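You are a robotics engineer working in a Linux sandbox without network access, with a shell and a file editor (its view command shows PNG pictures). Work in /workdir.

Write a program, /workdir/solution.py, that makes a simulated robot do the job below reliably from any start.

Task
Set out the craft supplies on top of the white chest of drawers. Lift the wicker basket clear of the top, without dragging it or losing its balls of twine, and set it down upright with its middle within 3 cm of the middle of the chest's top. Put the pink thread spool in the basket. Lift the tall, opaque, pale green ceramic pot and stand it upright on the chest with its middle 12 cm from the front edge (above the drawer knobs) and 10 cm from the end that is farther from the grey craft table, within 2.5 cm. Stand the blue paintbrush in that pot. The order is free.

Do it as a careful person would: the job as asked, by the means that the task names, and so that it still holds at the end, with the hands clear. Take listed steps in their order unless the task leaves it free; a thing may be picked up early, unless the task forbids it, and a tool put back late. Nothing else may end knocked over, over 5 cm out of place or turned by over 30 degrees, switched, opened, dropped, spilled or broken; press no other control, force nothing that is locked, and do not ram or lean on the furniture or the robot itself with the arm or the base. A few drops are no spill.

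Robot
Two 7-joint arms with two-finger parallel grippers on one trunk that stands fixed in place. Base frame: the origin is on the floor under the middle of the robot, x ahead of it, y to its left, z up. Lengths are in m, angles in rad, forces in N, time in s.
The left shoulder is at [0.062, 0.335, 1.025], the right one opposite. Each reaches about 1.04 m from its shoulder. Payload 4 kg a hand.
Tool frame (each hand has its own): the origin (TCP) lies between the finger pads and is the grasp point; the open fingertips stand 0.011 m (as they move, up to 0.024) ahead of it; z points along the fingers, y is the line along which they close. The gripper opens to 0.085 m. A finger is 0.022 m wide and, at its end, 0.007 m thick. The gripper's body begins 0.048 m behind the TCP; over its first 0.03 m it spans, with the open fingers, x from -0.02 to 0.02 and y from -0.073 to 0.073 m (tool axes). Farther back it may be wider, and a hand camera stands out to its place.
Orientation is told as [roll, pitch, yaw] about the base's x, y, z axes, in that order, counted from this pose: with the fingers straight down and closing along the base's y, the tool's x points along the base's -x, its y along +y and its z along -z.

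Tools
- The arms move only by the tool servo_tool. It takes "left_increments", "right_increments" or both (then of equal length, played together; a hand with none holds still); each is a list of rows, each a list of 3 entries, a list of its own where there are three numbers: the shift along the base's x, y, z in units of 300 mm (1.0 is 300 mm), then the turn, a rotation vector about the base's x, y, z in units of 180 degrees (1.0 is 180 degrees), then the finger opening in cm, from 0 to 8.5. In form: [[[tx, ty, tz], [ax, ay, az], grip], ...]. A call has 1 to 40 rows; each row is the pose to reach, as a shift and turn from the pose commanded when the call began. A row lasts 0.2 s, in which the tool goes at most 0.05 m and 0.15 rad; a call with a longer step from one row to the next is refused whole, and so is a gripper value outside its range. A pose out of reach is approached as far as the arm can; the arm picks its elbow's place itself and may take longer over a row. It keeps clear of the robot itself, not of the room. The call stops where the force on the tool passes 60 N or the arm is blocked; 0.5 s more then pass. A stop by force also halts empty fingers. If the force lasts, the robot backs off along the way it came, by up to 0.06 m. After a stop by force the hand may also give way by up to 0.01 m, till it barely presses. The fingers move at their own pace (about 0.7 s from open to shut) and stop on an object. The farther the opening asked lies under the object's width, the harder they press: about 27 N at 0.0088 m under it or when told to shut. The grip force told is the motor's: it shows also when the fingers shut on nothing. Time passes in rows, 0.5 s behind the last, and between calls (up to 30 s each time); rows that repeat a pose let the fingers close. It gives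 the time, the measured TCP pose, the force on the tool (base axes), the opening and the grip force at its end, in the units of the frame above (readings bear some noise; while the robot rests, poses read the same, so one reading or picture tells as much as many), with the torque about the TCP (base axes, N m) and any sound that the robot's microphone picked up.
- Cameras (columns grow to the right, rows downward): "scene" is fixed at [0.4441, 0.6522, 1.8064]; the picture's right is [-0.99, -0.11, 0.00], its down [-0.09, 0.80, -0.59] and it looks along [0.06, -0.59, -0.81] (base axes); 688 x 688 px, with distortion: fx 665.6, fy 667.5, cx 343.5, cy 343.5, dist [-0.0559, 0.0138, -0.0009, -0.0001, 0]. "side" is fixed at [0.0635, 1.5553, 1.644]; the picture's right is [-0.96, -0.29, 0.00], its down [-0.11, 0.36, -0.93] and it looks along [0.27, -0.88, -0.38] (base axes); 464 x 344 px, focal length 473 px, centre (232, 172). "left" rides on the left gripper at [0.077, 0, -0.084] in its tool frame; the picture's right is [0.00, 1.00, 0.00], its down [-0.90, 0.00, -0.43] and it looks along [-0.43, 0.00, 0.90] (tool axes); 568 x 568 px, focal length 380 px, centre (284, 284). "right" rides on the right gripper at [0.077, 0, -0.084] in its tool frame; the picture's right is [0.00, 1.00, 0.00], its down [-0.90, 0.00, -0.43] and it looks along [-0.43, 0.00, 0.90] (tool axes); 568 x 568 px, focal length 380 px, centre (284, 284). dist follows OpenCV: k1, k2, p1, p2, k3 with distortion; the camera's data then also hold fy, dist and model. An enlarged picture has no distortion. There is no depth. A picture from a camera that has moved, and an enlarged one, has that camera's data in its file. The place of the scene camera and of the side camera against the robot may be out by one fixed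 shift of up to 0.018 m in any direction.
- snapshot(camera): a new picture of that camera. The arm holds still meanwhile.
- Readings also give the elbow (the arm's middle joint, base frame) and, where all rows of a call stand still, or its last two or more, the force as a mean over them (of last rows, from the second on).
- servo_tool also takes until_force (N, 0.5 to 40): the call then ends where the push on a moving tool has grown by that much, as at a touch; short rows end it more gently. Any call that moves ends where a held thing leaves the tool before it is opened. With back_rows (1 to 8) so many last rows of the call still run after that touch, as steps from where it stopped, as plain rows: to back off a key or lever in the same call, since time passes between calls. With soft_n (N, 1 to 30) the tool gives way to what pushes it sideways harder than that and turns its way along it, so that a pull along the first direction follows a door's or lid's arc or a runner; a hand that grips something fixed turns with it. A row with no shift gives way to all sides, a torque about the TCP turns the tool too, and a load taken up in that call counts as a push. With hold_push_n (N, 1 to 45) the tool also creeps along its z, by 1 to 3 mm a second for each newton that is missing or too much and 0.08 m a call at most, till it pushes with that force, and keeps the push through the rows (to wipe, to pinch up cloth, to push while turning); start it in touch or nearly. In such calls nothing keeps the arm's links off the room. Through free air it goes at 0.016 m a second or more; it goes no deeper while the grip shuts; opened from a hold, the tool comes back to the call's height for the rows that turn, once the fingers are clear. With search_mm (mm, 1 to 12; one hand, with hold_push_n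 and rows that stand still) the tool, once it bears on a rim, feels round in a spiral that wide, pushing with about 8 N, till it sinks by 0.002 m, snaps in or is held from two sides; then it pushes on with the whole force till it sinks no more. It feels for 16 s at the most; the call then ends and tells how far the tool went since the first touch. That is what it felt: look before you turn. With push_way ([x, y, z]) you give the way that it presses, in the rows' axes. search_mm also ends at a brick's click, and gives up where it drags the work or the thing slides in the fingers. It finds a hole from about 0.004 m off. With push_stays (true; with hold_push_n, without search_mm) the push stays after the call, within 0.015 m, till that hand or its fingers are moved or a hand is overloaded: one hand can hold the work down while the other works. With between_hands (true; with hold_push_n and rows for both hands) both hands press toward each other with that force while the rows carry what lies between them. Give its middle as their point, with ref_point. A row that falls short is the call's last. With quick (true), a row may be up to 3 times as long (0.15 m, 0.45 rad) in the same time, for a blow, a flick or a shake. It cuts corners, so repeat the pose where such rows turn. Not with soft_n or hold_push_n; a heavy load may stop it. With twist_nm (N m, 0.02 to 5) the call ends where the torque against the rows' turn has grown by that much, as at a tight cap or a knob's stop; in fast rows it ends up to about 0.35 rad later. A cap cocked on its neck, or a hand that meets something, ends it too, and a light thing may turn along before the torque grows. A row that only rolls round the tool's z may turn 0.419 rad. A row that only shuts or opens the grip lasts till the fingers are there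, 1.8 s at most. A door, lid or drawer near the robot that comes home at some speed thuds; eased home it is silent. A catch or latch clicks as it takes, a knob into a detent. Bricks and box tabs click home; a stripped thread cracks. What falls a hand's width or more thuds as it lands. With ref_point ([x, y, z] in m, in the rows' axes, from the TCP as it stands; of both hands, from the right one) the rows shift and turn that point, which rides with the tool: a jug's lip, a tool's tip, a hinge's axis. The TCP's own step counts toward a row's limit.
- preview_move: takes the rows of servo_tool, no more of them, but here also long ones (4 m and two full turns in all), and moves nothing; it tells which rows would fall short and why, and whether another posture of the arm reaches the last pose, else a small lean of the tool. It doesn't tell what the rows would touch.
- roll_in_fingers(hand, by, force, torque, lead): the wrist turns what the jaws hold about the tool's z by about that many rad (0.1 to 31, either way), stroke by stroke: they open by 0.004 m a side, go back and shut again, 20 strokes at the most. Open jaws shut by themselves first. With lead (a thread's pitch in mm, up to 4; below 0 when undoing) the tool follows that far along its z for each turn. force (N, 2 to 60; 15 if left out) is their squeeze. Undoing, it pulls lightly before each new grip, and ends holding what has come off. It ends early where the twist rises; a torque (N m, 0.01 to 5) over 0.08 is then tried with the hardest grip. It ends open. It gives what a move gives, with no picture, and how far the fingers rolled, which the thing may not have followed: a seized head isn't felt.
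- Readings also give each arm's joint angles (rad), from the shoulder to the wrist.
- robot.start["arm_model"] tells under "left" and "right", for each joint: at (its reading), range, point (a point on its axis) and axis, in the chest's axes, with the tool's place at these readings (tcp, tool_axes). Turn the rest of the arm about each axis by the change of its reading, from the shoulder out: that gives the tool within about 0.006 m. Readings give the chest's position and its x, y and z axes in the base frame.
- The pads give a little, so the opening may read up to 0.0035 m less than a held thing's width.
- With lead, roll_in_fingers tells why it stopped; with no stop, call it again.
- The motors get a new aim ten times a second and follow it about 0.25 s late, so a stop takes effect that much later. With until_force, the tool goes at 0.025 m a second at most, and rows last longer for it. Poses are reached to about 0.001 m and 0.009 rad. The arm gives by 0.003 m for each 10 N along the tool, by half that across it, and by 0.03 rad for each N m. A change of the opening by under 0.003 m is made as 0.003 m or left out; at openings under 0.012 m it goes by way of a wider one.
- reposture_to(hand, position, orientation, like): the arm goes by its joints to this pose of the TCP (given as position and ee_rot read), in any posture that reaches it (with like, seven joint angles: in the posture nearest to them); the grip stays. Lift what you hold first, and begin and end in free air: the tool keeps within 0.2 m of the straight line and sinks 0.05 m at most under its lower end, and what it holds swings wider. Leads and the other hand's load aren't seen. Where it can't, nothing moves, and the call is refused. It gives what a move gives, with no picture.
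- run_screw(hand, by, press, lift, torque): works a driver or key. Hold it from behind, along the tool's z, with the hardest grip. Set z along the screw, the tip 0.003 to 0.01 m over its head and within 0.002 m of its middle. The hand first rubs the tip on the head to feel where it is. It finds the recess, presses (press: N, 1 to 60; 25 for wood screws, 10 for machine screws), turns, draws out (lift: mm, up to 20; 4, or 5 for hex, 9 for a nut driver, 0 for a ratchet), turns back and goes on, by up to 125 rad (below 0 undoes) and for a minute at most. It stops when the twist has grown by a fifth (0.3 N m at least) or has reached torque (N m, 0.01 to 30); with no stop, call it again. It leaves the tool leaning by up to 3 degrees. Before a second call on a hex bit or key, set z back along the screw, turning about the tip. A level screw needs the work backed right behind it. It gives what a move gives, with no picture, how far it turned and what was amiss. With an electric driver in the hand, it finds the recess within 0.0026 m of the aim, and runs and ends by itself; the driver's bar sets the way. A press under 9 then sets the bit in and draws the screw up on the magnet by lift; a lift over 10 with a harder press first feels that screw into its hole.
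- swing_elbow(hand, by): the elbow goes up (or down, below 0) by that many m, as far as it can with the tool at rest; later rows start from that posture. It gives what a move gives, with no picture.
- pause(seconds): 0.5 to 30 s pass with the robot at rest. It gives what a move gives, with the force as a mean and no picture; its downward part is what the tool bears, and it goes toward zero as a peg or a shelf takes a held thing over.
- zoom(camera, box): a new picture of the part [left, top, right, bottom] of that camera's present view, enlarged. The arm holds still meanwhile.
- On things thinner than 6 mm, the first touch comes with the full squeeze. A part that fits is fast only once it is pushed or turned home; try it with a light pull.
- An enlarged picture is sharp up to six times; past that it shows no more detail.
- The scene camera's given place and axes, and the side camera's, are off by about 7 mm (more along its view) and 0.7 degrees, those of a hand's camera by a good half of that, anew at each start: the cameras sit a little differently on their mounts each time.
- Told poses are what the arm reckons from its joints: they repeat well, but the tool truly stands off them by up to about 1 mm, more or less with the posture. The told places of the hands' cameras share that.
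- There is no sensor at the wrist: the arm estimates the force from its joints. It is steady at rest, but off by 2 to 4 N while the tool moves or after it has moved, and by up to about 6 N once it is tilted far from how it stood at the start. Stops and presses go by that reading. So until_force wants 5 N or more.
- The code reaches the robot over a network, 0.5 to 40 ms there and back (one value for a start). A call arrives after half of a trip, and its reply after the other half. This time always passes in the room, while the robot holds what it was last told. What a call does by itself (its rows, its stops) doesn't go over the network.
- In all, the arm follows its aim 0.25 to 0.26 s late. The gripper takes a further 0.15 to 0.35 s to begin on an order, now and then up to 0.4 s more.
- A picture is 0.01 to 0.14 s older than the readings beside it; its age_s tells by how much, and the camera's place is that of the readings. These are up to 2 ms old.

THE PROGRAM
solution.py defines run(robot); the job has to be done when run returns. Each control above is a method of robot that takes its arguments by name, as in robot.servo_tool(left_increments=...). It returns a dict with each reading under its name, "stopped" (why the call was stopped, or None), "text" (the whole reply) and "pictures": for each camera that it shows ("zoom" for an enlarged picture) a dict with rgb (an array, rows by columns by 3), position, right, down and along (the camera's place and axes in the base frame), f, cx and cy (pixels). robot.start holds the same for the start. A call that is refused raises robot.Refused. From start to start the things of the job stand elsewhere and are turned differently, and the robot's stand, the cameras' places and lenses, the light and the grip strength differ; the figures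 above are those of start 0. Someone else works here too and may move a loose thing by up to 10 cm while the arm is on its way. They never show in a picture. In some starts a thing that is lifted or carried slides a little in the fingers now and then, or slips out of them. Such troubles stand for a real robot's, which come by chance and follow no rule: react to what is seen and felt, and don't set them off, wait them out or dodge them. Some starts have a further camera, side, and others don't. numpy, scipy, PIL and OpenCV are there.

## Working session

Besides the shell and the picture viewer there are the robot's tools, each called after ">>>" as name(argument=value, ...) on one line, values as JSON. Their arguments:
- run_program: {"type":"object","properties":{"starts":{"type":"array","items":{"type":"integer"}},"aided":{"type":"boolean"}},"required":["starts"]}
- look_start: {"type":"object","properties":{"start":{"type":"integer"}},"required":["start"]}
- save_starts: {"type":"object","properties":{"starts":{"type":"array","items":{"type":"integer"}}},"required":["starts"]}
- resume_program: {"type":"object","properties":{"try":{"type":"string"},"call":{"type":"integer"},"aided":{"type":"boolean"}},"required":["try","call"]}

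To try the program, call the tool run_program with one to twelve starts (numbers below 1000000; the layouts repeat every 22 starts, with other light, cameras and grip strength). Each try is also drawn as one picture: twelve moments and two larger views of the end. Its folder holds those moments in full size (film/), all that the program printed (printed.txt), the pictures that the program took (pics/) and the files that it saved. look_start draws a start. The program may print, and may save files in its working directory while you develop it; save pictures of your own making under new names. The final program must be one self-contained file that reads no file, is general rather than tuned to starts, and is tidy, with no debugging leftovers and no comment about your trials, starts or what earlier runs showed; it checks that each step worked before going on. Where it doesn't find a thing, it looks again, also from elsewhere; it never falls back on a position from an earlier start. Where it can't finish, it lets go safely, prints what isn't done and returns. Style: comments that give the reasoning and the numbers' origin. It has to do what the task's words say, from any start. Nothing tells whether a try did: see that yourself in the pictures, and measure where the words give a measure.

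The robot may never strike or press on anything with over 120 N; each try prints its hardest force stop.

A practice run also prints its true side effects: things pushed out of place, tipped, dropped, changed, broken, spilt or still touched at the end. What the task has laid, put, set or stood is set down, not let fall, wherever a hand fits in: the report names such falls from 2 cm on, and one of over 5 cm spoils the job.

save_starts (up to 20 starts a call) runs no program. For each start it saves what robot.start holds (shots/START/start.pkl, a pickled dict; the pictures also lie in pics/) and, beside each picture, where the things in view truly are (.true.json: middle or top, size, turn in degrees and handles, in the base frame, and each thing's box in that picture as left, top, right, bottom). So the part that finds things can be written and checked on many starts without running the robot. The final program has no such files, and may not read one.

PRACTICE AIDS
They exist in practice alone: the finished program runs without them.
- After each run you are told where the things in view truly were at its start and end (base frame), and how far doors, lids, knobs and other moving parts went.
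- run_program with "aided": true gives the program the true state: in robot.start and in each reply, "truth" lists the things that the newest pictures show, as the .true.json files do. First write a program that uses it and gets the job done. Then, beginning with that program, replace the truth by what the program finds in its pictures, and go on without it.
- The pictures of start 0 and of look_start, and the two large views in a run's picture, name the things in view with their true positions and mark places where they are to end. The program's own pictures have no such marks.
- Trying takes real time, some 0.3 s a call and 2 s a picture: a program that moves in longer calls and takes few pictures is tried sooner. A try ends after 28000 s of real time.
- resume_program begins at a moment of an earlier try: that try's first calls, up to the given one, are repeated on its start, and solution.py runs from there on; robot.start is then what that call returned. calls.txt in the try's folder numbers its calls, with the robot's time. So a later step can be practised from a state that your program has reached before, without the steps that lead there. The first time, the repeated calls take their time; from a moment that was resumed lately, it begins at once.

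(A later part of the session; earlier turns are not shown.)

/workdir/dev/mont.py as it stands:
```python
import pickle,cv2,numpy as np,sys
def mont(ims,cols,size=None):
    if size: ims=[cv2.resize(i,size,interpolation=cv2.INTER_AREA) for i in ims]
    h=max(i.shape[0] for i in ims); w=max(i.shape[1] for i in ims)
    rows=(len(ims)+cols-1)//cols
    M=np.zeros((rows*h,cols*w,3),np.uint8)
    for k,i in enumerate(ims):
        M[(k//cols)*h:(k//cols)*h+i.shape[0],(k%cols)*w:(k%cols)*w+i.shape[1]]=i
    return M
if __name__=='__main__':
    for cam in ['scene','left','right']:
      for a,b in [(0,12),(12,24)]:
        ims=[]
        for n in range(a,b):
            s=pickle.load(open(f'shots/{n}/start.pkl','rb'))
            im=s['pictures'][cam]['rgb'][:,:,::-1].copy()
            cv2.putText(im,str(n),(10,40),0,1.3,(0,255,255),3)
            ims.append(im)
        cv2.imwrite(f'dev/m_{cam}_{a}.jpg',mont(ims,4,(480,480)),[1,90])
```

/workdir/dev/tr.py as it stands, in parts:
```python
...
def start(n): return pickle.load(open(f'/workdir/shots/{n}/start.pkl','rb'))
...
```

>>> run_program(starts=[0], aided=true)

```text
start 0: the program ran to its end; ended at 14 s after 16 calls; force stops 0; side effects: none; picture: runs/003_start0/film.png
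truly, at the start (base frame, m): wicker basket middle [0.74, 0.16, 0.925], turned -90.0 degrees; chest of drawers top top [0.66, 0.0, 0.86], turned -90.0 degrees; thread spool middle [0.451, 0.062, 0.881], turned -105.0 degrees; brush pot middle [0.505, 0.273, 0.915], turned 48.0 degrees; art brush middle [0.562, -0.113, 0.865], turned -176.0 degrees
truly, at the end (base frame, m): wicker basket middle [0.74, 0.16, 0.925], turned -90.0 degrees; chest of drawers top top [0.66, 0.0, 0.86], turned -90.0 degrees; thread spool middle [0.451, 0.062, 0.881], turned -105.0 degrees; brush pot middle [0.505, 0.273, 0.915], turned 48.0 degrees; art brush middle [0.562, -0.113, 0.865], turned -176.0 degrees
1.4
left_position: [0.3394, 0.1602, 1.1808]
left_ee_rot: [0.002, -0.005, 1.756]
left_wrist_force: [0.5, 0.0, 1.4]
left_moment: [0.14, 0.16, 0.06]
left_gripper_width: 0.0851
left_grasp_force: 0.0
left_joint angles: [-0.452, 0.147, -1.171, 1.36, 0.138, 1.728, 0.691]
left_elbow: [0.1058, 0.3628, 1.442]
right_position: [0.3604, -0.1061, 1.1813]
right_ee_rot: [0.002, 0.0, 0.0]
right_wrist_force: [2.0, 0.1, 0.7]
right_moment: [-0.06, 0.32, 0.06]
right_gripper_width: 0.0851
right_grasp_force: 0.0
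right_joint angles: [0.614, 0.154, -0.028, 1.257, 0.003, 1.73, 2.499]
right_elbow: [0.116, -0.2969, 1.441]
left joints allow a turn about the tool's z of: [3.142, -3.84]
chest position: [0.0002, -0.0002, 1.0246]
chest axes: [[1.0, 0.0, 0.0001], [0.0, 1.0, 0.0001], [-0.0001, -0.0001, 1.0]] []
taken
time: 12.8
left_position: [0.3395, 0.1603, 1.1807]
left_ee_rot: [0.002, -0.005, 1.756]
left_wrist_force: [0.7, -0.3, 1.1]
left_mean force: [0.67, -0.28, 1.08]
left_moment: [0.17, 0.19, 0.07]
left_gripper_width: 0.0305
left_grasp_force: 0.0
left_joint angles: [-0.452, 0.147, -1.171, 1.361, 0.14, 1.728, 0.691]
left_elbow: [0.1058, 0.3628, 1.442]
right_position: [0.3605, -0.106, 1.1813]
right_ee_rot: [0.002, 0.0, 0.0]
right_wrist_force: [2.1, 0.1, 0.7]
right_mean force: [2.1, 0.12, 0.73]
right_moment: [-0.06, 0.33, 0.06]
right_gripper_width: 0.0851
right_grasp_force: 0.1
right_joint angles: [0.614, 0.154, -0.028, 1.257, 0.003, 1.73, 2.501]
right_elbow: [0.116, -0.2969, 1.441]
left joints allow a turn about the tool's z of: [3.142, -3.84]
chest position: [0.0002, -0.0001, 1.0246]
chest axes: [[1.0, 0.0, 0.0], [0.0, 1.0, 0.0], [0.0, 0.0, 1.0]] []
time: 14.1
left_position: [0.3395, 0.1603, 1.1807]
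left_ee_rot: [0.002, -0.005, 1.756]
left_wrist_force: [0.6, -0.3, 1.1]
left_mean force: [0.66, -0.28, 1.1]
left_moment: [0.17, 0.17, 0.08]
left_gripper_width: 0.0
left_grasp_force: 20.4
left_joint angles: [-0.452, 0.147, -1.171, 1.361, 0.14, 1.728, 0.691]
left_elbow: [0.1058, 0.3628, 1.442]
right_position: [0.3605, -0.106, 1.1813]
right_ee_rot: [0.002, 0.0, 0.0]
right_wrist_force: [2.1, 0.1, 0.8]
right_mean force: [2.09, 0.11, 0.75]
right_moment: [-0.05, 0.34, 0.07]
right_gripper_width: 0.0851
right_grasp_force: 0.0
right_joint angles: [0.614, 0.154, -0.028, 1.257, 0.003, 1.73, 2.501]
right_elbow: [0.116, -0.2969, 1.441]
left joints allow a turn about the tool's z of: [3.142, -3.84]
chest position: [0.0002, -0.0001, 1.0246]
chest axes: [[1.0, 0.0, 0.0], [0.0, 1.0, 0.0], [0.0, 0.0, 1.0]] []
```

```bash
cd /workdir; ls runs/003_start0 runs/003_start0/pics runs/003_start0/film; cat runs/003_start0/calls.txt | cut -c1-200; head -c 7000 runs/003_start0/printed.txt | grep -v '^right_\|^chest' | cut -c1-900
```

```text
runs/003_start0:
calls.txt
film
film.png
pics
printed.txt
solution.py

runs/003_start0/film:
00_0s.png
01_0s.png
02_6s.png
03_6s.png
04_6s.png
05_6s.png
06_11s.png
07_11s.png
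08_11s.png
09_11s.png
10_14s.png
11_14s.png

runs/003_start0/pics:
000_left.json
000_left.png
000_right.json
000_right.png
000_scene.json
000_scene.png
000_side.json
000_side.png
001_zoom.json
001_zoom.png
002_zoom.json
002_zoom.png
003_zoom.json
003_zoom.png
011_zoom.json
011_zoom.png
012_left.json
012_left.png
014_zoom.json
014_zoom.png
015_left.json
015_left.png
017_zoom.json
017_zoom.png
018_left.json
018_left.png
1 0.1 s zoom
2 0.1 s zoom
3 0.1 s zoom
4 0.1 s preview_move
5 5.5 s servo_tool
6 5.5 s preview_move
7 8.5 s servo_tool
8 11.4 s servo_tool
9 11.4 s zoom
10 11.4 s snapshot
11 12.8 s servo_tool
12 12.8 s zoom
13 12.8 s snapshot
14 14.1 s servo_tool
15 14.1 s zoom
16 14.1 s snapshot
[{'name': 'wicker basket', 'centre': [0.74, 0.16, 0.925], 'size': [0.36, 0.25, 0.13], 'yaw': -90.0, 'tilt': 0, 'foot_top_z': [0.86, 0.99]}, {'name': 'chest of drawers top', 'top': [0.66, 0.0, 0.86], 'size': [0.788, 0.438], 'yaw': -90.0}, {'name': 'thread spool', 'centre': [0.451, 0.062, 0.881], 'size': [0.028, 0.028, 0.043], 'yaw': -105.0, 'tilt': 0, 'foot_top_z': [0.86, 0.903]}, {'name': 'brush pot', 'centre': [0.505, 0.273, 0.915], 'size': [0.074, 0.074, 0.11], 'yaw': 48.0, 'tilt': 0, 'foot_top_z': [0.86, 0.97]}, {'name': 'art brush', 'centre': [0.562, -0.113, 0.865], 'size': [0.225, 0.009, 0.01], 'yaw': -176.0, 'tilt': 0, 'foot_top_z': [0.86, 0.87]}]
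2.87 times; it has an f, cx and cy of its own
{'position': array([0.0635, 1.5553, 1.644 ]), 'right': array([-0.9565, -0.2918,  0.    ]), 'down': array([-0.1107,  0.3629, -0.9252]), 'along': array([ 0.27  , -0.8849, -0.3795]), 'f': 1354.7, 'cx': 80.1, 'cy': 407.1, 'age_s': 0.105} (344, 464, 3)
{'position': array([0.4441, 0.6522, 1.8064]), 'right': array([-0.994 , -0.1094,  0.    ]), 'down': array([-0.0881,  0.8009, -0.5923]), 'along': array([ 0.0648, -0.5888, -0.8057]), 'f': 2252.0, 'cx': -259.2, 'cy': 560.4, 'age_s': 0.075} (688, 688, 3)
{'stopped': None, 'text': 'left hand would fall short: row 11, 12 (row 11: joint 6, 7 at its end (1 is at the shoulder); short by 0.001 m and 0.052 rad; another posture of the arm reaches the last pose)', 'left hand would fall short': 'row 11, 12 (row 11: joint 6, 7 at its end (1 is at the shoulder); short by 0.001 m and 0.052 rad; another posture of the arm reaches the last pose)', 'truth': [{'name': 'wicker basket', 'centre': [0.74, 0.16, 0.925], 'size': [0.36, 0.25, 0.13], 'yaw': -90.0, 'tilt': 0, 'foot_top_z': [0.86, 0.99]}, {'name': 'chest of drawers top', 'top': [0.66, 0.0, 0.86], 'size': [0.788, 0.438], 'yaw': -90.0}, {'name': 'thread spool', 'centre': [0.451, 0.062, 0.881], 'size': [0.028, 0.028, 0.043], 'yaw': -105.0, 'tilt': 0, 'foot_top_z': [0.86, 0.903]}, {'name': 'brush pot', 'centre': [0.505, 0.273, 0.915], 'size': [0.074, 0.074, 0.11], 'yaw': 48.0, 'tilt': 0, 'foot_top_z':
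time: 5.5
left_position: [0.3393, 0.161, 1.1804]
left_ee_rot: [0.0, -0.007, -1.389]
left_wrist_force: [-2.6, 0.5, 2.1]
left_moment: [-0.05, -0.3, 0.06]
left_gripper_width: 0.0851
left_grasp_force: 0.1
left_joint angles: [-0.346, 0.738, -2.075, 1.37, 0.728, 2.047, 3.06]
left_elbow: [0.317, 0.4382, 1.3398]
left hand out of reach, approached as far as the arm can: row 11 (row 11: joint 6, 7 at its end (1 is at the shoulder); short by 0.001 m and 0.052 rad)
left joints allow a turn about the tool's z of: [0.0, -6.283]
{'stopped': None, 'text': 'every row is in reach', 'every row is in reach': '', 'truth': [{'name': 'wicker basket', 'centre': [0.74, 0.16, 0.925], 'size': [0.36, 0.25, 0.13], 'yaw': -90.0, 'tilt': 0, 'foot_top_z': [0.86, 0.99]}, {'name': 'chest of drawers top', 'top': [0.66, 0.0, 0.86], 'size': [0.788, 0.438], 'yaw': -90.0}, {'name': 'thread spool', 'centre': [0.451, 0.062, 0.881], 'size': [0.028, 0.028, 0.043], 'yaw': -105.0, 'tilt': 0, 'foot_top_z': [0.86, 0.903]}, {'name': 'brush pot', 'centre': [0.505, 0.273, 0.915], 'size': [0.074, 0.074, 0.11], 'yaw': 48.0, 'tilt': 0, 'foot_top_z': [0.86, 0.97]}, {'name': 'art brush', 'centre': [0.562, -0.113, 0.865], 'size': [0.225, 0.009, 0.01], 'yaw': -176.0, 'tilt': 0, 'foot_top_z': [0.86, 0.87]}], 'pictures': {}}
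time: 8.5
left_position: [0.3404, 0.1599, 1.1805]
left_ee_rot: [0.0, -0.004, 0.187]
left_wrist_force: [-1.6, 0.7, -0.7]
left_moment: [0.03, -0.13, 0.09]
left_gripper_width: 0.0851
left_grasp_force: 0.1
left_joint angles: [-0.565, 0.389, -1.667, 1.363, 0.4, 1.798, 1.943]
left_elbow: [0.1831, 0.4231, 1.417]
left joints allow a turn about the tool's z of: [1.571, -5.411]
time: 11.4
left_position: [0.3394, 0.1602, 1.1808]
left_ee_rot: [0.002, -0.005, 1.756]
left_wrist_force: [0.5, 0.0, 1.4]
left_moment: [0.14, 0.16, 0.06]
left_gripper_width: 0.0851
left_grasp_force: 0.0
left_joint angles: [-0.452, 0.147, -1.171, 1.36, 0.138, 1.728, 0.691]
left_elbow: [0.1058, 0.3628, 1.442]
left joints allow a turn about the tool's z of: [3.142, -3.84]
taken
time: 12.8
left_position: [0.3395, 0.1603, 1.1807]
left_ee_rot: [0.002, -0.005, 1.756]
left_wrist_force: [0.7, -0.3, 1.1]
left_mean force: [0.67, -0.28, 1.08]
left_moment: [0.17, 0.19, 0.07]
left_gripper_width: 0.0305
left_grasp_force: 0.0
left_joint angles: [-0.452, 0.147, -1.171, 1.361, 0.14, 1.728, 0.691]
left_elbow: [0.1058, 0.3628, 1.442]
left joints allow a turn about the tool's z of: [3.142, -3.84]
time: 14.1
left_position: [0.3395, 0.1603, 1.1807]
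left_ee_rot: [0.002, -0.005, 1.756]
left
```

```bash
cd /workdir; cat > dev/mm.py <<'E'
#!/usr/bin/env python3
"""mm.py out cols size files..."""
import sys,cv2,os
sys.path.insert(0,'/workdir/dev')
from mont import mont
out,cols,size=sys.argv[1],int(sys.argv[2]),int(sys.argv[3])
ims=[]
for f in sys.argv[4:]:
    im=cv2.imread(f); s=size/max(im.shape[:2])
    im=cv2.resize(im,None,fx=s,fy=s,interpolation=cv2.INTER_AREA if s<1 else cv2.INTER_CUBIC)
    cv2.putText(im,os.path.basename(f)[:-4],(4,14),0,0.5,(0,255,255),1); ims.append(im)
cv2.imwrite(out,mont(ims,cols),[1,90])
E
chmod +x dev/mm.py; cd runs/003_start0/pics; /workdir/dev/mm.py /workdir/dev/a.jpg 3 600 001_zoom.png 011_zoom.png 017_zoom.png 002_zoom.png 003_zoom.png 014_zoom.png 012_left.png 015_left.png 018_left.png
```

```text
(no output)
```

View /workdir/dev/a.jpg

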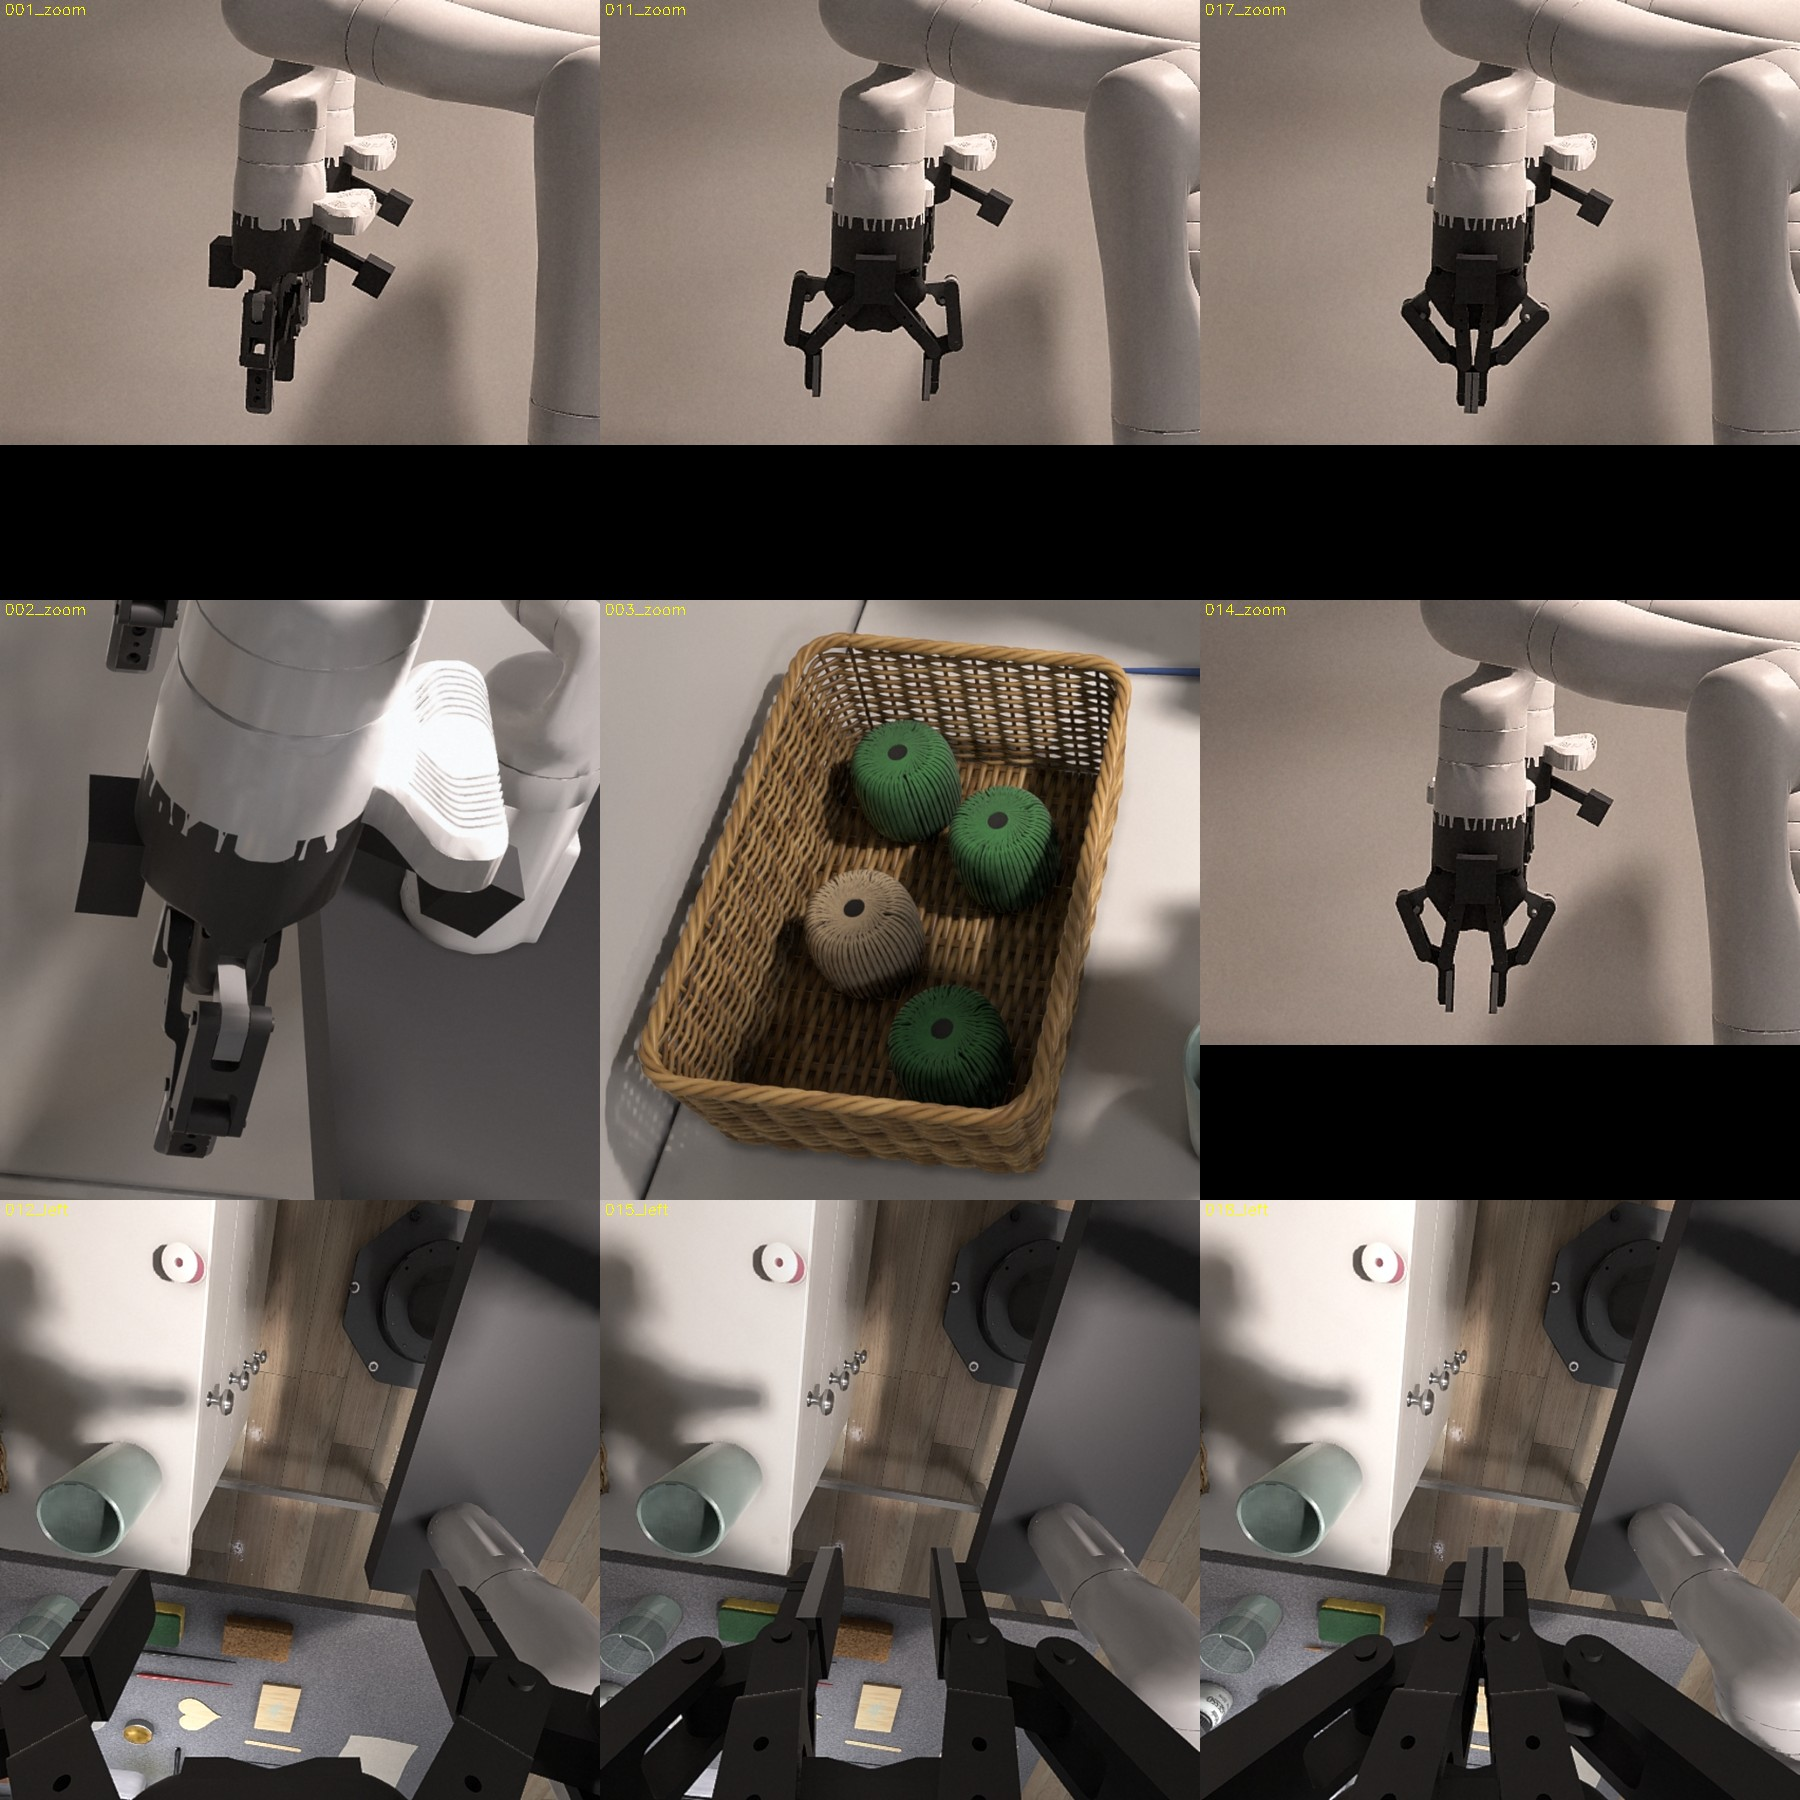

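```bash
cd /workdir; cat > dev/g.py <<'E'
import numpy as np,cv2,json,pickle
from scipy.spatial.transform import Rotation as Ro
R0=np.diag([-1.,1,-1])
def rot(e): return Ro.from_euler('xyz',e).as_matrix()@R0
def load(f):
    c=json.load(open(f[:-4]+'.json')); c={k:(np.array(v) if isinstance(v,list) else v) for k,v in c.items()}
    c['rgb']=cv2.imread(f)[:,:,::-1].copy(); return c
def proj(c,P):
    P=np.asarray(P,float)-c['position']; d=P@c['along']
    x=P@c['right']/d; y=P@c['down']/d
    if 'dist' in c:
        k1,k2,p1,p2,k3=c['dist']; r=x*x+y*y; g=1+r*(k1+r*(k2+r*k3))
        x,y=x*g+2*p1*x*y+p2*(r+2*x*x),y*g+p1*(r+2*y*y)+2*p2*x*y
    return np.stack([c['cx']+c['f']*x,c['cy']+c.get('fy',c['f'])*y],-1)
def ray(c,uv):
    uv=np.asarray(uv,float).reshape(-1,1,2)
    K=np.array([[c['f'],0,c['cx']],[0,c.get('fy',c['f']),c['cy']],[0,0,1]])
    n=cv2.undistortPoints(uv,K,np.array(c.get('dist',[0,0,0,0,0]),float)).reshape(-1,2)
    return n[:,:1]*c['right']+n[:,1:]*c['down']+c['along']
def onz(c,uv,z):
    d=ray(c,uv); return c['position']+d*((z-c['position'][2])/d[:,2])[:,None]
def ortho(c,z,x0,x1,y0,y1,res=0.002):
    X,Y=np.meshgrid(np.arange(x1,x0,-res),np.arange(y1,y0,-res),indexing='ij')
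    uv=proj(c,np.stack([X,Y,np.full_like(X,z)],-1)).astype(np.float32)
    return cv2.remap(c['rgb'],uv[...,0],uv[...,1],cv2.INTER_LINEAR)
E
python3 - <<'E'
import sys; sys.path.insert(0,'dev')
from g import *; from tr import *
np.set_printoptions(precision=4,suppress=True)
for n in range(0,40,3):
    s=start(n)
    o=[]
    for h in ['left','right']:
        R=rot(s[h+'_ee_rot']); c=s['pictures'][h]
        o+=[R.T@(c['position']-s[h+'_position']), R.T@c['along']]
    print(n,*o, s['pictures']['side']['position'])
s=start(0); c=s['pictures']['right']
print(onz(c,[[163,175],[155,100],[150,100],[145,100]],0))
c=s['pictures']['scene']
print(onz(c,[[400,385],[520,398]],0),onz(c,[[191,186],[404,203],[372,603],[52,567]],0.86))
ims=[]
from mont import mont
for n in [0,1,6,9,13,21]:
    im=start(n)['pictures']['side']['rgb'][:,:,::-1].copy(); ims.append(im)
cv2.imwrite('dev/a.jpg',mont(ims,3,(600,445)))
E
```

```text
0 [ 0.0763  0.     -0.0854] [-0.4305 -0.0014  0.9026] [ 0.0776  0.0005 -0.0847] [-0.4311 -0.0018  0.9023] [0.0635 1.5553 1.644 ]
3 [ 0.0768 -0.0001 -0.0857] [-0.4294  0.0007  0.9031] [ 0.0762  0.0006 -0.085 ] [-0.4302  0.0014  0.9028] [0.1952 1.1566 1.6255]
6 [ 0.0769  0.     -0.0862] [-0.4313 -0.0001  0.9021] [ 0.0764  0.0005 -0.0848] [-0.4318  0.0006  0.902 ] [-0.1057  1.509   1.5005]
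9 [ 0.0769  0.0002 -0.0856] [-0.4296  0.0002  0.903 ] [ 0.0762  0.0005 -0.0846] [-0.4278 -0.0005  0.9039] [-0.287   0.9158  1.4333]
12 [ 0.0765  0.     -0.0858] [-0.4303 -0.0005  0.9027] [ 0.0773 -0.0004 -0.0847] [-0.4307 -0.0005  0.9025] [-0.0047  0.6976  1.4048]
15 [ 0.0768 -0.0001 -0.0859] [-0.4296 -0.0003  0.9031] [ 0.0771  0.0004 -0.0847] [-0.4301 -0.0011  0.9028] [0.2914 0.9294 1.2932]
18 [ 0.0769 -0.0001 -0.0857] [-0.4306  0.0002  0.9025] [ 0.0771  0.0004 -0.0845] [-0.4317  0.001   0.902 ] [0.4337 1.2875 1.2765]
21 [ 0.0768 -0.0004 -0.0861] [-0.4321  0.0005  0.9019] [ 0.0769  0.0007 -0.0846] [-0.4321 -0.0003  0.9018] [0.7142 0.8928 1.4602]
24 [ 0.0768 -0.0001 -0.0861] [-0.429   0.0001  0.9033] [ 0.077   0.0008 -0.0848] [-0.4299 -0.0009  0.9029] [0.2174 1.2521 1.4382]
27 [ 0.077   0.0002 -0.0856] [-0.431   0.0001  0.9023] [ 0.0765  0.0006 -0.0848] [-0.4314  0.0001  0.9021] [0.4163 2.064  1.984 ]
30 [ 0.0768 -0.0002 -0.0858] [-0.4304 -0.0007  0.9027] [ 0.077  -0.0002 -0.0848] [-0.4312 -0.0001  0.9022] [0.3811 1.2275 1.523 ]
33 [ 0.0767 -0.0001 -0.0859] [-0.4298  0.      0.9029] [ 0.0776  0.0001 -0.0846] [-0.4308 -0.0004  0.9025] [-0.064   0.6869  1.3062]
36 [ 0.077  -0.     -0.0857] [-0.4294  0.0006  0.9031] [ 0.0763 -0.0005 -0.0846] [-0.4294  0.0012  0.9031] [0.1239 0.8342 1.3529]
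39 [ 0.0763  0.0001 -0.0842] [-0.43   -0.0011  0.9029] [ 0.0777 -0.0004 -0.0848] [-0.4308 -0.0003  0.9024] [0.0655 1.5625 1.6041]
[[ 0.4957 -0.4992  0.    ]
 [ 0.2764 -0.4932  0.    ]
 [ 0.2764 -0.5082 -0.    ]
 [ 0.2764 -0.5232  0.    ]]
[[ 0.3902 -0.5232  0.    ]
 [ 0.006  -0.5154 -0.    ]] [[ 0.8918 -0.4198  0.86  ]
 [ 0.4341 -0.4152  0.86  ]
 [ 0.4325  0.3977  0.86  ]
 [ 0.8926  0.4013  0.86  ]]
```

View /workdir/dev/a.jpg

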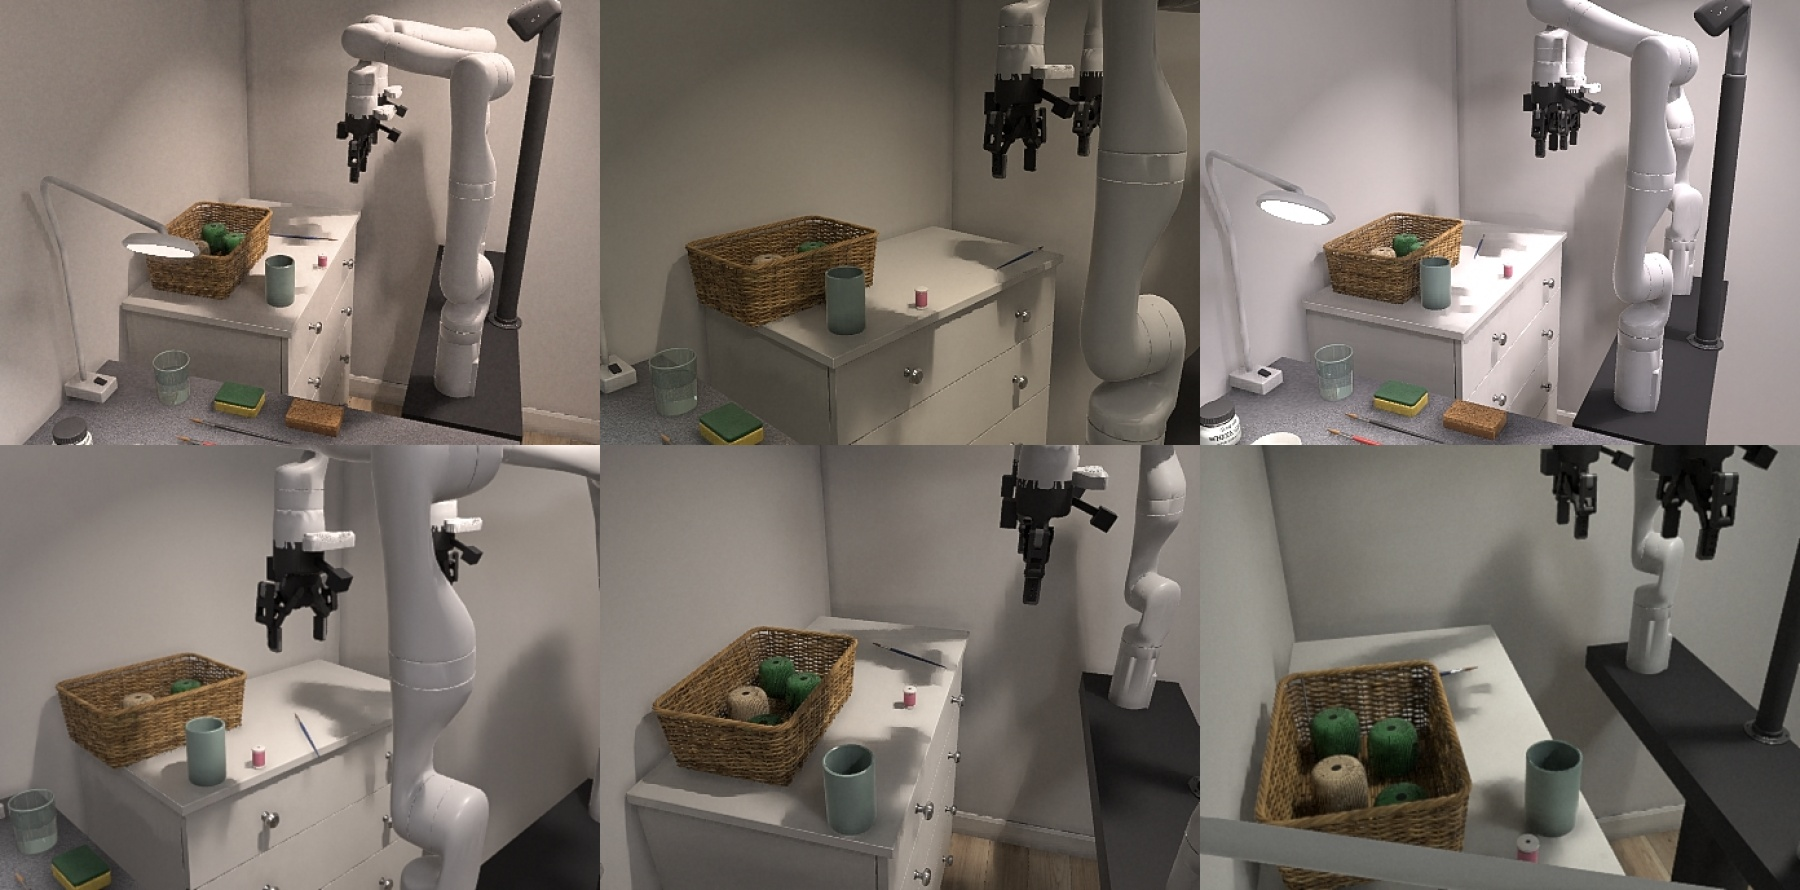

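```bash
cd /workdir; cat > solution.py <<'E'
import numpy as np, pickle, time
from scipy.spatial.transform import Rotation as Ro
R0=np.diag([-1.,1,-1])
def rot(e): return Ro.from_euler('xyz',e).as_matrix()@R0
def eul(R): return Ro.from_matrix(R@R0).as_euler('xyz')
def ori(az,tilt,roll=0):
    az,tilt,roll=np.radians([az,tilt,roll])
    z=np.array([np.sin(tilt)*np.cos(az),np.sin(tilt)*np.sin(az),-np.cos(tilt)])
    x=np.array([np.cos(tilt)*np.cos(az),np.cos(tilt)*np.sin(az),np.sin(tilt)])
    return np.stack([x,np.cross(z,x),z],1)@Ro.from_rotvec([0,0,roll]).as_matrix()
def run(robot):
    st={'r':robot.start}; log=[]
    def go(h,p,R,parts=1):
        for k in range(parts):
            r=st['r']; p0=np.array(r[h+'_position']); Ra=rot(r[h+'_ee_rot'])
            d=(np.array(p)-p0)/(parts-k); w=Ro.from_matrix(R@Ra.T).as_rotvec()/(parts-k)
            n=int(max(np.linalg.norm(d)/0.04,np.linalg.norm(w)/0.13))+1
            rows=[[(d*i/n/0.3).tolist(),(w*i/n/np.pi).tolist(),8.5] for i in range(1,n+1)]
            r2=robot.servo_tool(**{h+'_increments':rows}); st['r']=r2
            log.append((h,r[h+'_joint angles'],r2[h+'_joint angles'],p0,Ra,d,w,n,r2['time']-r['time']))
            print(h,n,round(r2['time']-r['time'],1),r2[h+'_position'],r2[h+'_joint angles'],r2[h+'_elbow'],r2[h+'_wrist_force'],r2['stopped'],[l for l in r2['text'].split('\n') if 'reach' in l])
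    go('left',[0.38,0.3,1.2],ori(90,0,180))
    go('left',[0.40,0.35,1.2],ori(0,0,0),2)
    go('right',[0.40,-0.15,1.2],ori(90,0,180))
    go('right',[0.45,-0.15,1.2],ori(10,0),2)
    go('right',[0.6,-0.15,1.15],ori(10,25),2)
    go('right',[0.6,-0.3,1.1],ori(0,0),2)
    go('right',[0.6,-0.3,1.1],ori(0,0,90),2)
    go('right',[0.6,-0.3,1.1],ori(0,0,0),2)
    go('right',[0.6,-0.3,1.15],ori(-45,70),4)
    go('right',[0.6,-0.3,1.05],ori(-45,70),1)
    go('right',[0.6,-0.15,1.15],ori(10,25),3)
    go('right',[0.79,0.09,1.10],ori(0,45),3)
    go('right',[0.70,-0.18,1.10],ori(0,45),3)
    go('right',[0.35,-0.33,1.22],ori(0,15),3)
    go('left',[0.55,0.3,1.10],ori(0,40),3)
    go('left',[0.655,-0.3,1.0],ori(-45,40),4)
    go('left',[0.55,0.3,1.10],ori(0,40),4)
    go('left',[0.86,0.44,1.10],ori(0,45),3)
    go('left',[0.70,0.18,1.10],ori(0,45),3)
    t=st['r']['time']
    r=robot.reposture_to(hand='left',position=[0.45,0.3,1.2],orientation=eul(ori(0,20)).tolist(),like=[0.1,0.1,0,1.4,0,1.4,-1.0]); print(r['text'],r['time']-t); t=r['time']
    r=robot.swing_elbow(hand='left',by=-0.03); print(r['text'],r['time']-t)
    pickle.dump((robot.start['arm_model'],log),open('log.pkl','wb'))
E
```

```text
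(no output)
```

>>> run_program(starts=[1])

```text
start 1: the program ran to its end; ended at 61 s after 50 calls; force stops 0; side effects: none; picture: runs/004_start1/film.png
truly, at the start (base frame, m): wicker basket middle [0.84, 0.265, 0.925], turned -90.0 degrees; chest of drawers top top [0.76, 0.0, 0.86], turned -90.0 degrees; thread spool middle [0.571, 0.131, 0.881], turned -180.0 degrees; brush pot middle [0.613, 0.299, 0.915], turned 92.0 degrees; art brush middle [0.599, -0.295, 0.865], turned -89.0 degrees
truly, at the end (base frame, m): wicker basket middle [0.84, 0.265, 0.925], turned -90.0 degrees; chest of drawers top top [0.76, 0.0, 0.86], turned -90.0 degrees; thread spool middle [0.571, 0.131, 0.881], turned -180.0 degrees; brush pot middle [0.613, 0.299, 0.915], turned 92.0 degrees; art brush middle [0.599, -0.295, 0.865], turned -89.0 degrees
truly, parts that move: top chest drawer slides from 0 (shut) to 343 (open) mm: 0 at the start, 0 to 0 on the way, 0 at the end; wide daylight lamp switch turns from -14 (shut) to 14 (open) degrees: 14 at the start, 14 to 14 on the way, 14 at the end
81, 0.487, -0.41] [0.114, 0.3137, 1.442] [-0.6, -0.4, -1.2] None []
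left 4 1.4 [0.5502, 0.2997, 1.1] [0.204, -0.01, 0.108, 1.937, 0.12, 0.517, -0.176] [0.057, 0.336, 1.446] [-0.6, -0.5, -1.4] None []
left 3 1.2 [0.6537, 0.347, 1.0993] [0.058, 0.218, 0.127, 1.696, -0.131, 0.506, 0.148] [0.152, 0.3301, 1.4351] [-2.3, 0.1, -0.8] None []
left 3 1.9 [0.7568, 0.3933, 1.1007] [-0.082, 0.45, 0.079, 1.368, -0.232, 0.585, 0.286] [0.2429, 0.35, 1.4029] [-1.0, 0.3, -1.9] None []
left 3 1.4 [0.8599, 0.4402, 1.0997] [-0.159, 0.717, 0.066, 0.932, -0.264, 0.728, 0.311] [0.332, 0.3792, 1.3419] [-0.9, 1.1, -1.1] None []
left 3 1.9 [0.8074, 0.354, 1.0993] [0.024, 0.552, 0.129, 1.23, -0.195, 0.581, 0.171] [0.2809, 0.33, 1.383] [-0.3, -0.1, 0.5] None []
left 3 1.3 [0.7532, 0.2664, 1.1005] [0.3, 0.435, 0.26, 1.428, -0.063, 0.508, -0.066] [0.232, 0.282, 1.406] [-0.8, -0.3, -0.7] None []
left 3 1.3 [0.7001, 0.1804, 1.0993] [0.637, 0.372, 0.429, 1.548, 0.113, 0.494, -0.372] [0.1881, 0.242, 1.4159] [0.3, 0.7, -1.0] None []
time: 58.7
left_position: [0.4498, 0.3, 1.1994]
left_ee_rot: [-0.002, 0.353, 3.141]
left_wrist_force: [0.8, -0.4, -1.4]
left_moment: [-0.04, -0.08, 0.08]
left_gripper_width: 0.0851
left_grasp_force: 0.1
left_joint angles: [0.869, -0.106, 0.67, 1.508, 0.136, 1.37, -0.194]
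left_elbow: [0.0391, 0.365, 1.444]
right_position: [0.397, -0.1502, 1.1654]
right_ee_rot: [-0.078, -0.023, 1.326]
right_wrist_force: [-0.5, -0.7, 0.8]
right_moment: [-0.07, -0.14, -0.26]
right_gripper_width: 0.0851
right_grasp_force: 0.1
right_joint angles: [-0.278, 0.798, -2.026, 1.337, 0.906, 2.044, 3.063]
right_elbow: [0.342, -0.4249, 1.3229]
chest position: [-0.0001, -0.0, 1.0246]
chest axes: [[1.0, 0.0, 0.0], [0.0, 1.0, 0.0], [0.0, 0.0, 1.0]] 3.3000000000000043
time: 61.1
left_position: [0.45, 0.3004, 1.1994]
left_ee_rot: [-0.003, 0.353, 3.14]
left_wrist_force: [-0.7, -0.5, -1.2]
left_moment: [0.07, -0.14, -0.03]
left_gripper_width: 0.0851
left_grasp_force: 0.1
left_joint angles: [1.761, -0.394, 1.091, 1.513, 0.562, 1.515, -0.6]
left_elbow: [0.098, 0.4821, 1.416]
right_position: [0.397, -0.1503, 1.1654]
right_ee_rot: [-0.078, -0.023, 1.326]
right_wrist_force: [-0.6, -0.6, 0.9]
right_moment: [-0.08, -0.16, -0.26]
right_gripper_width: 0.0851
right_grasp_force: 0.0
right_joint angles: [-0.278, 0.798, -2.026, 1.337, 0.906, 2.042, 3.063]
right_elbow: [0.342, -0.4249, 1.3229]
chest position: [-0.0001, -0.0, 1.0246]
chest axes: [[1.0, 0.0, 0.0], [0.0, 1.0, 0.0], [0.0, 0.0, 1.0]] 2.3999999999999986
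```

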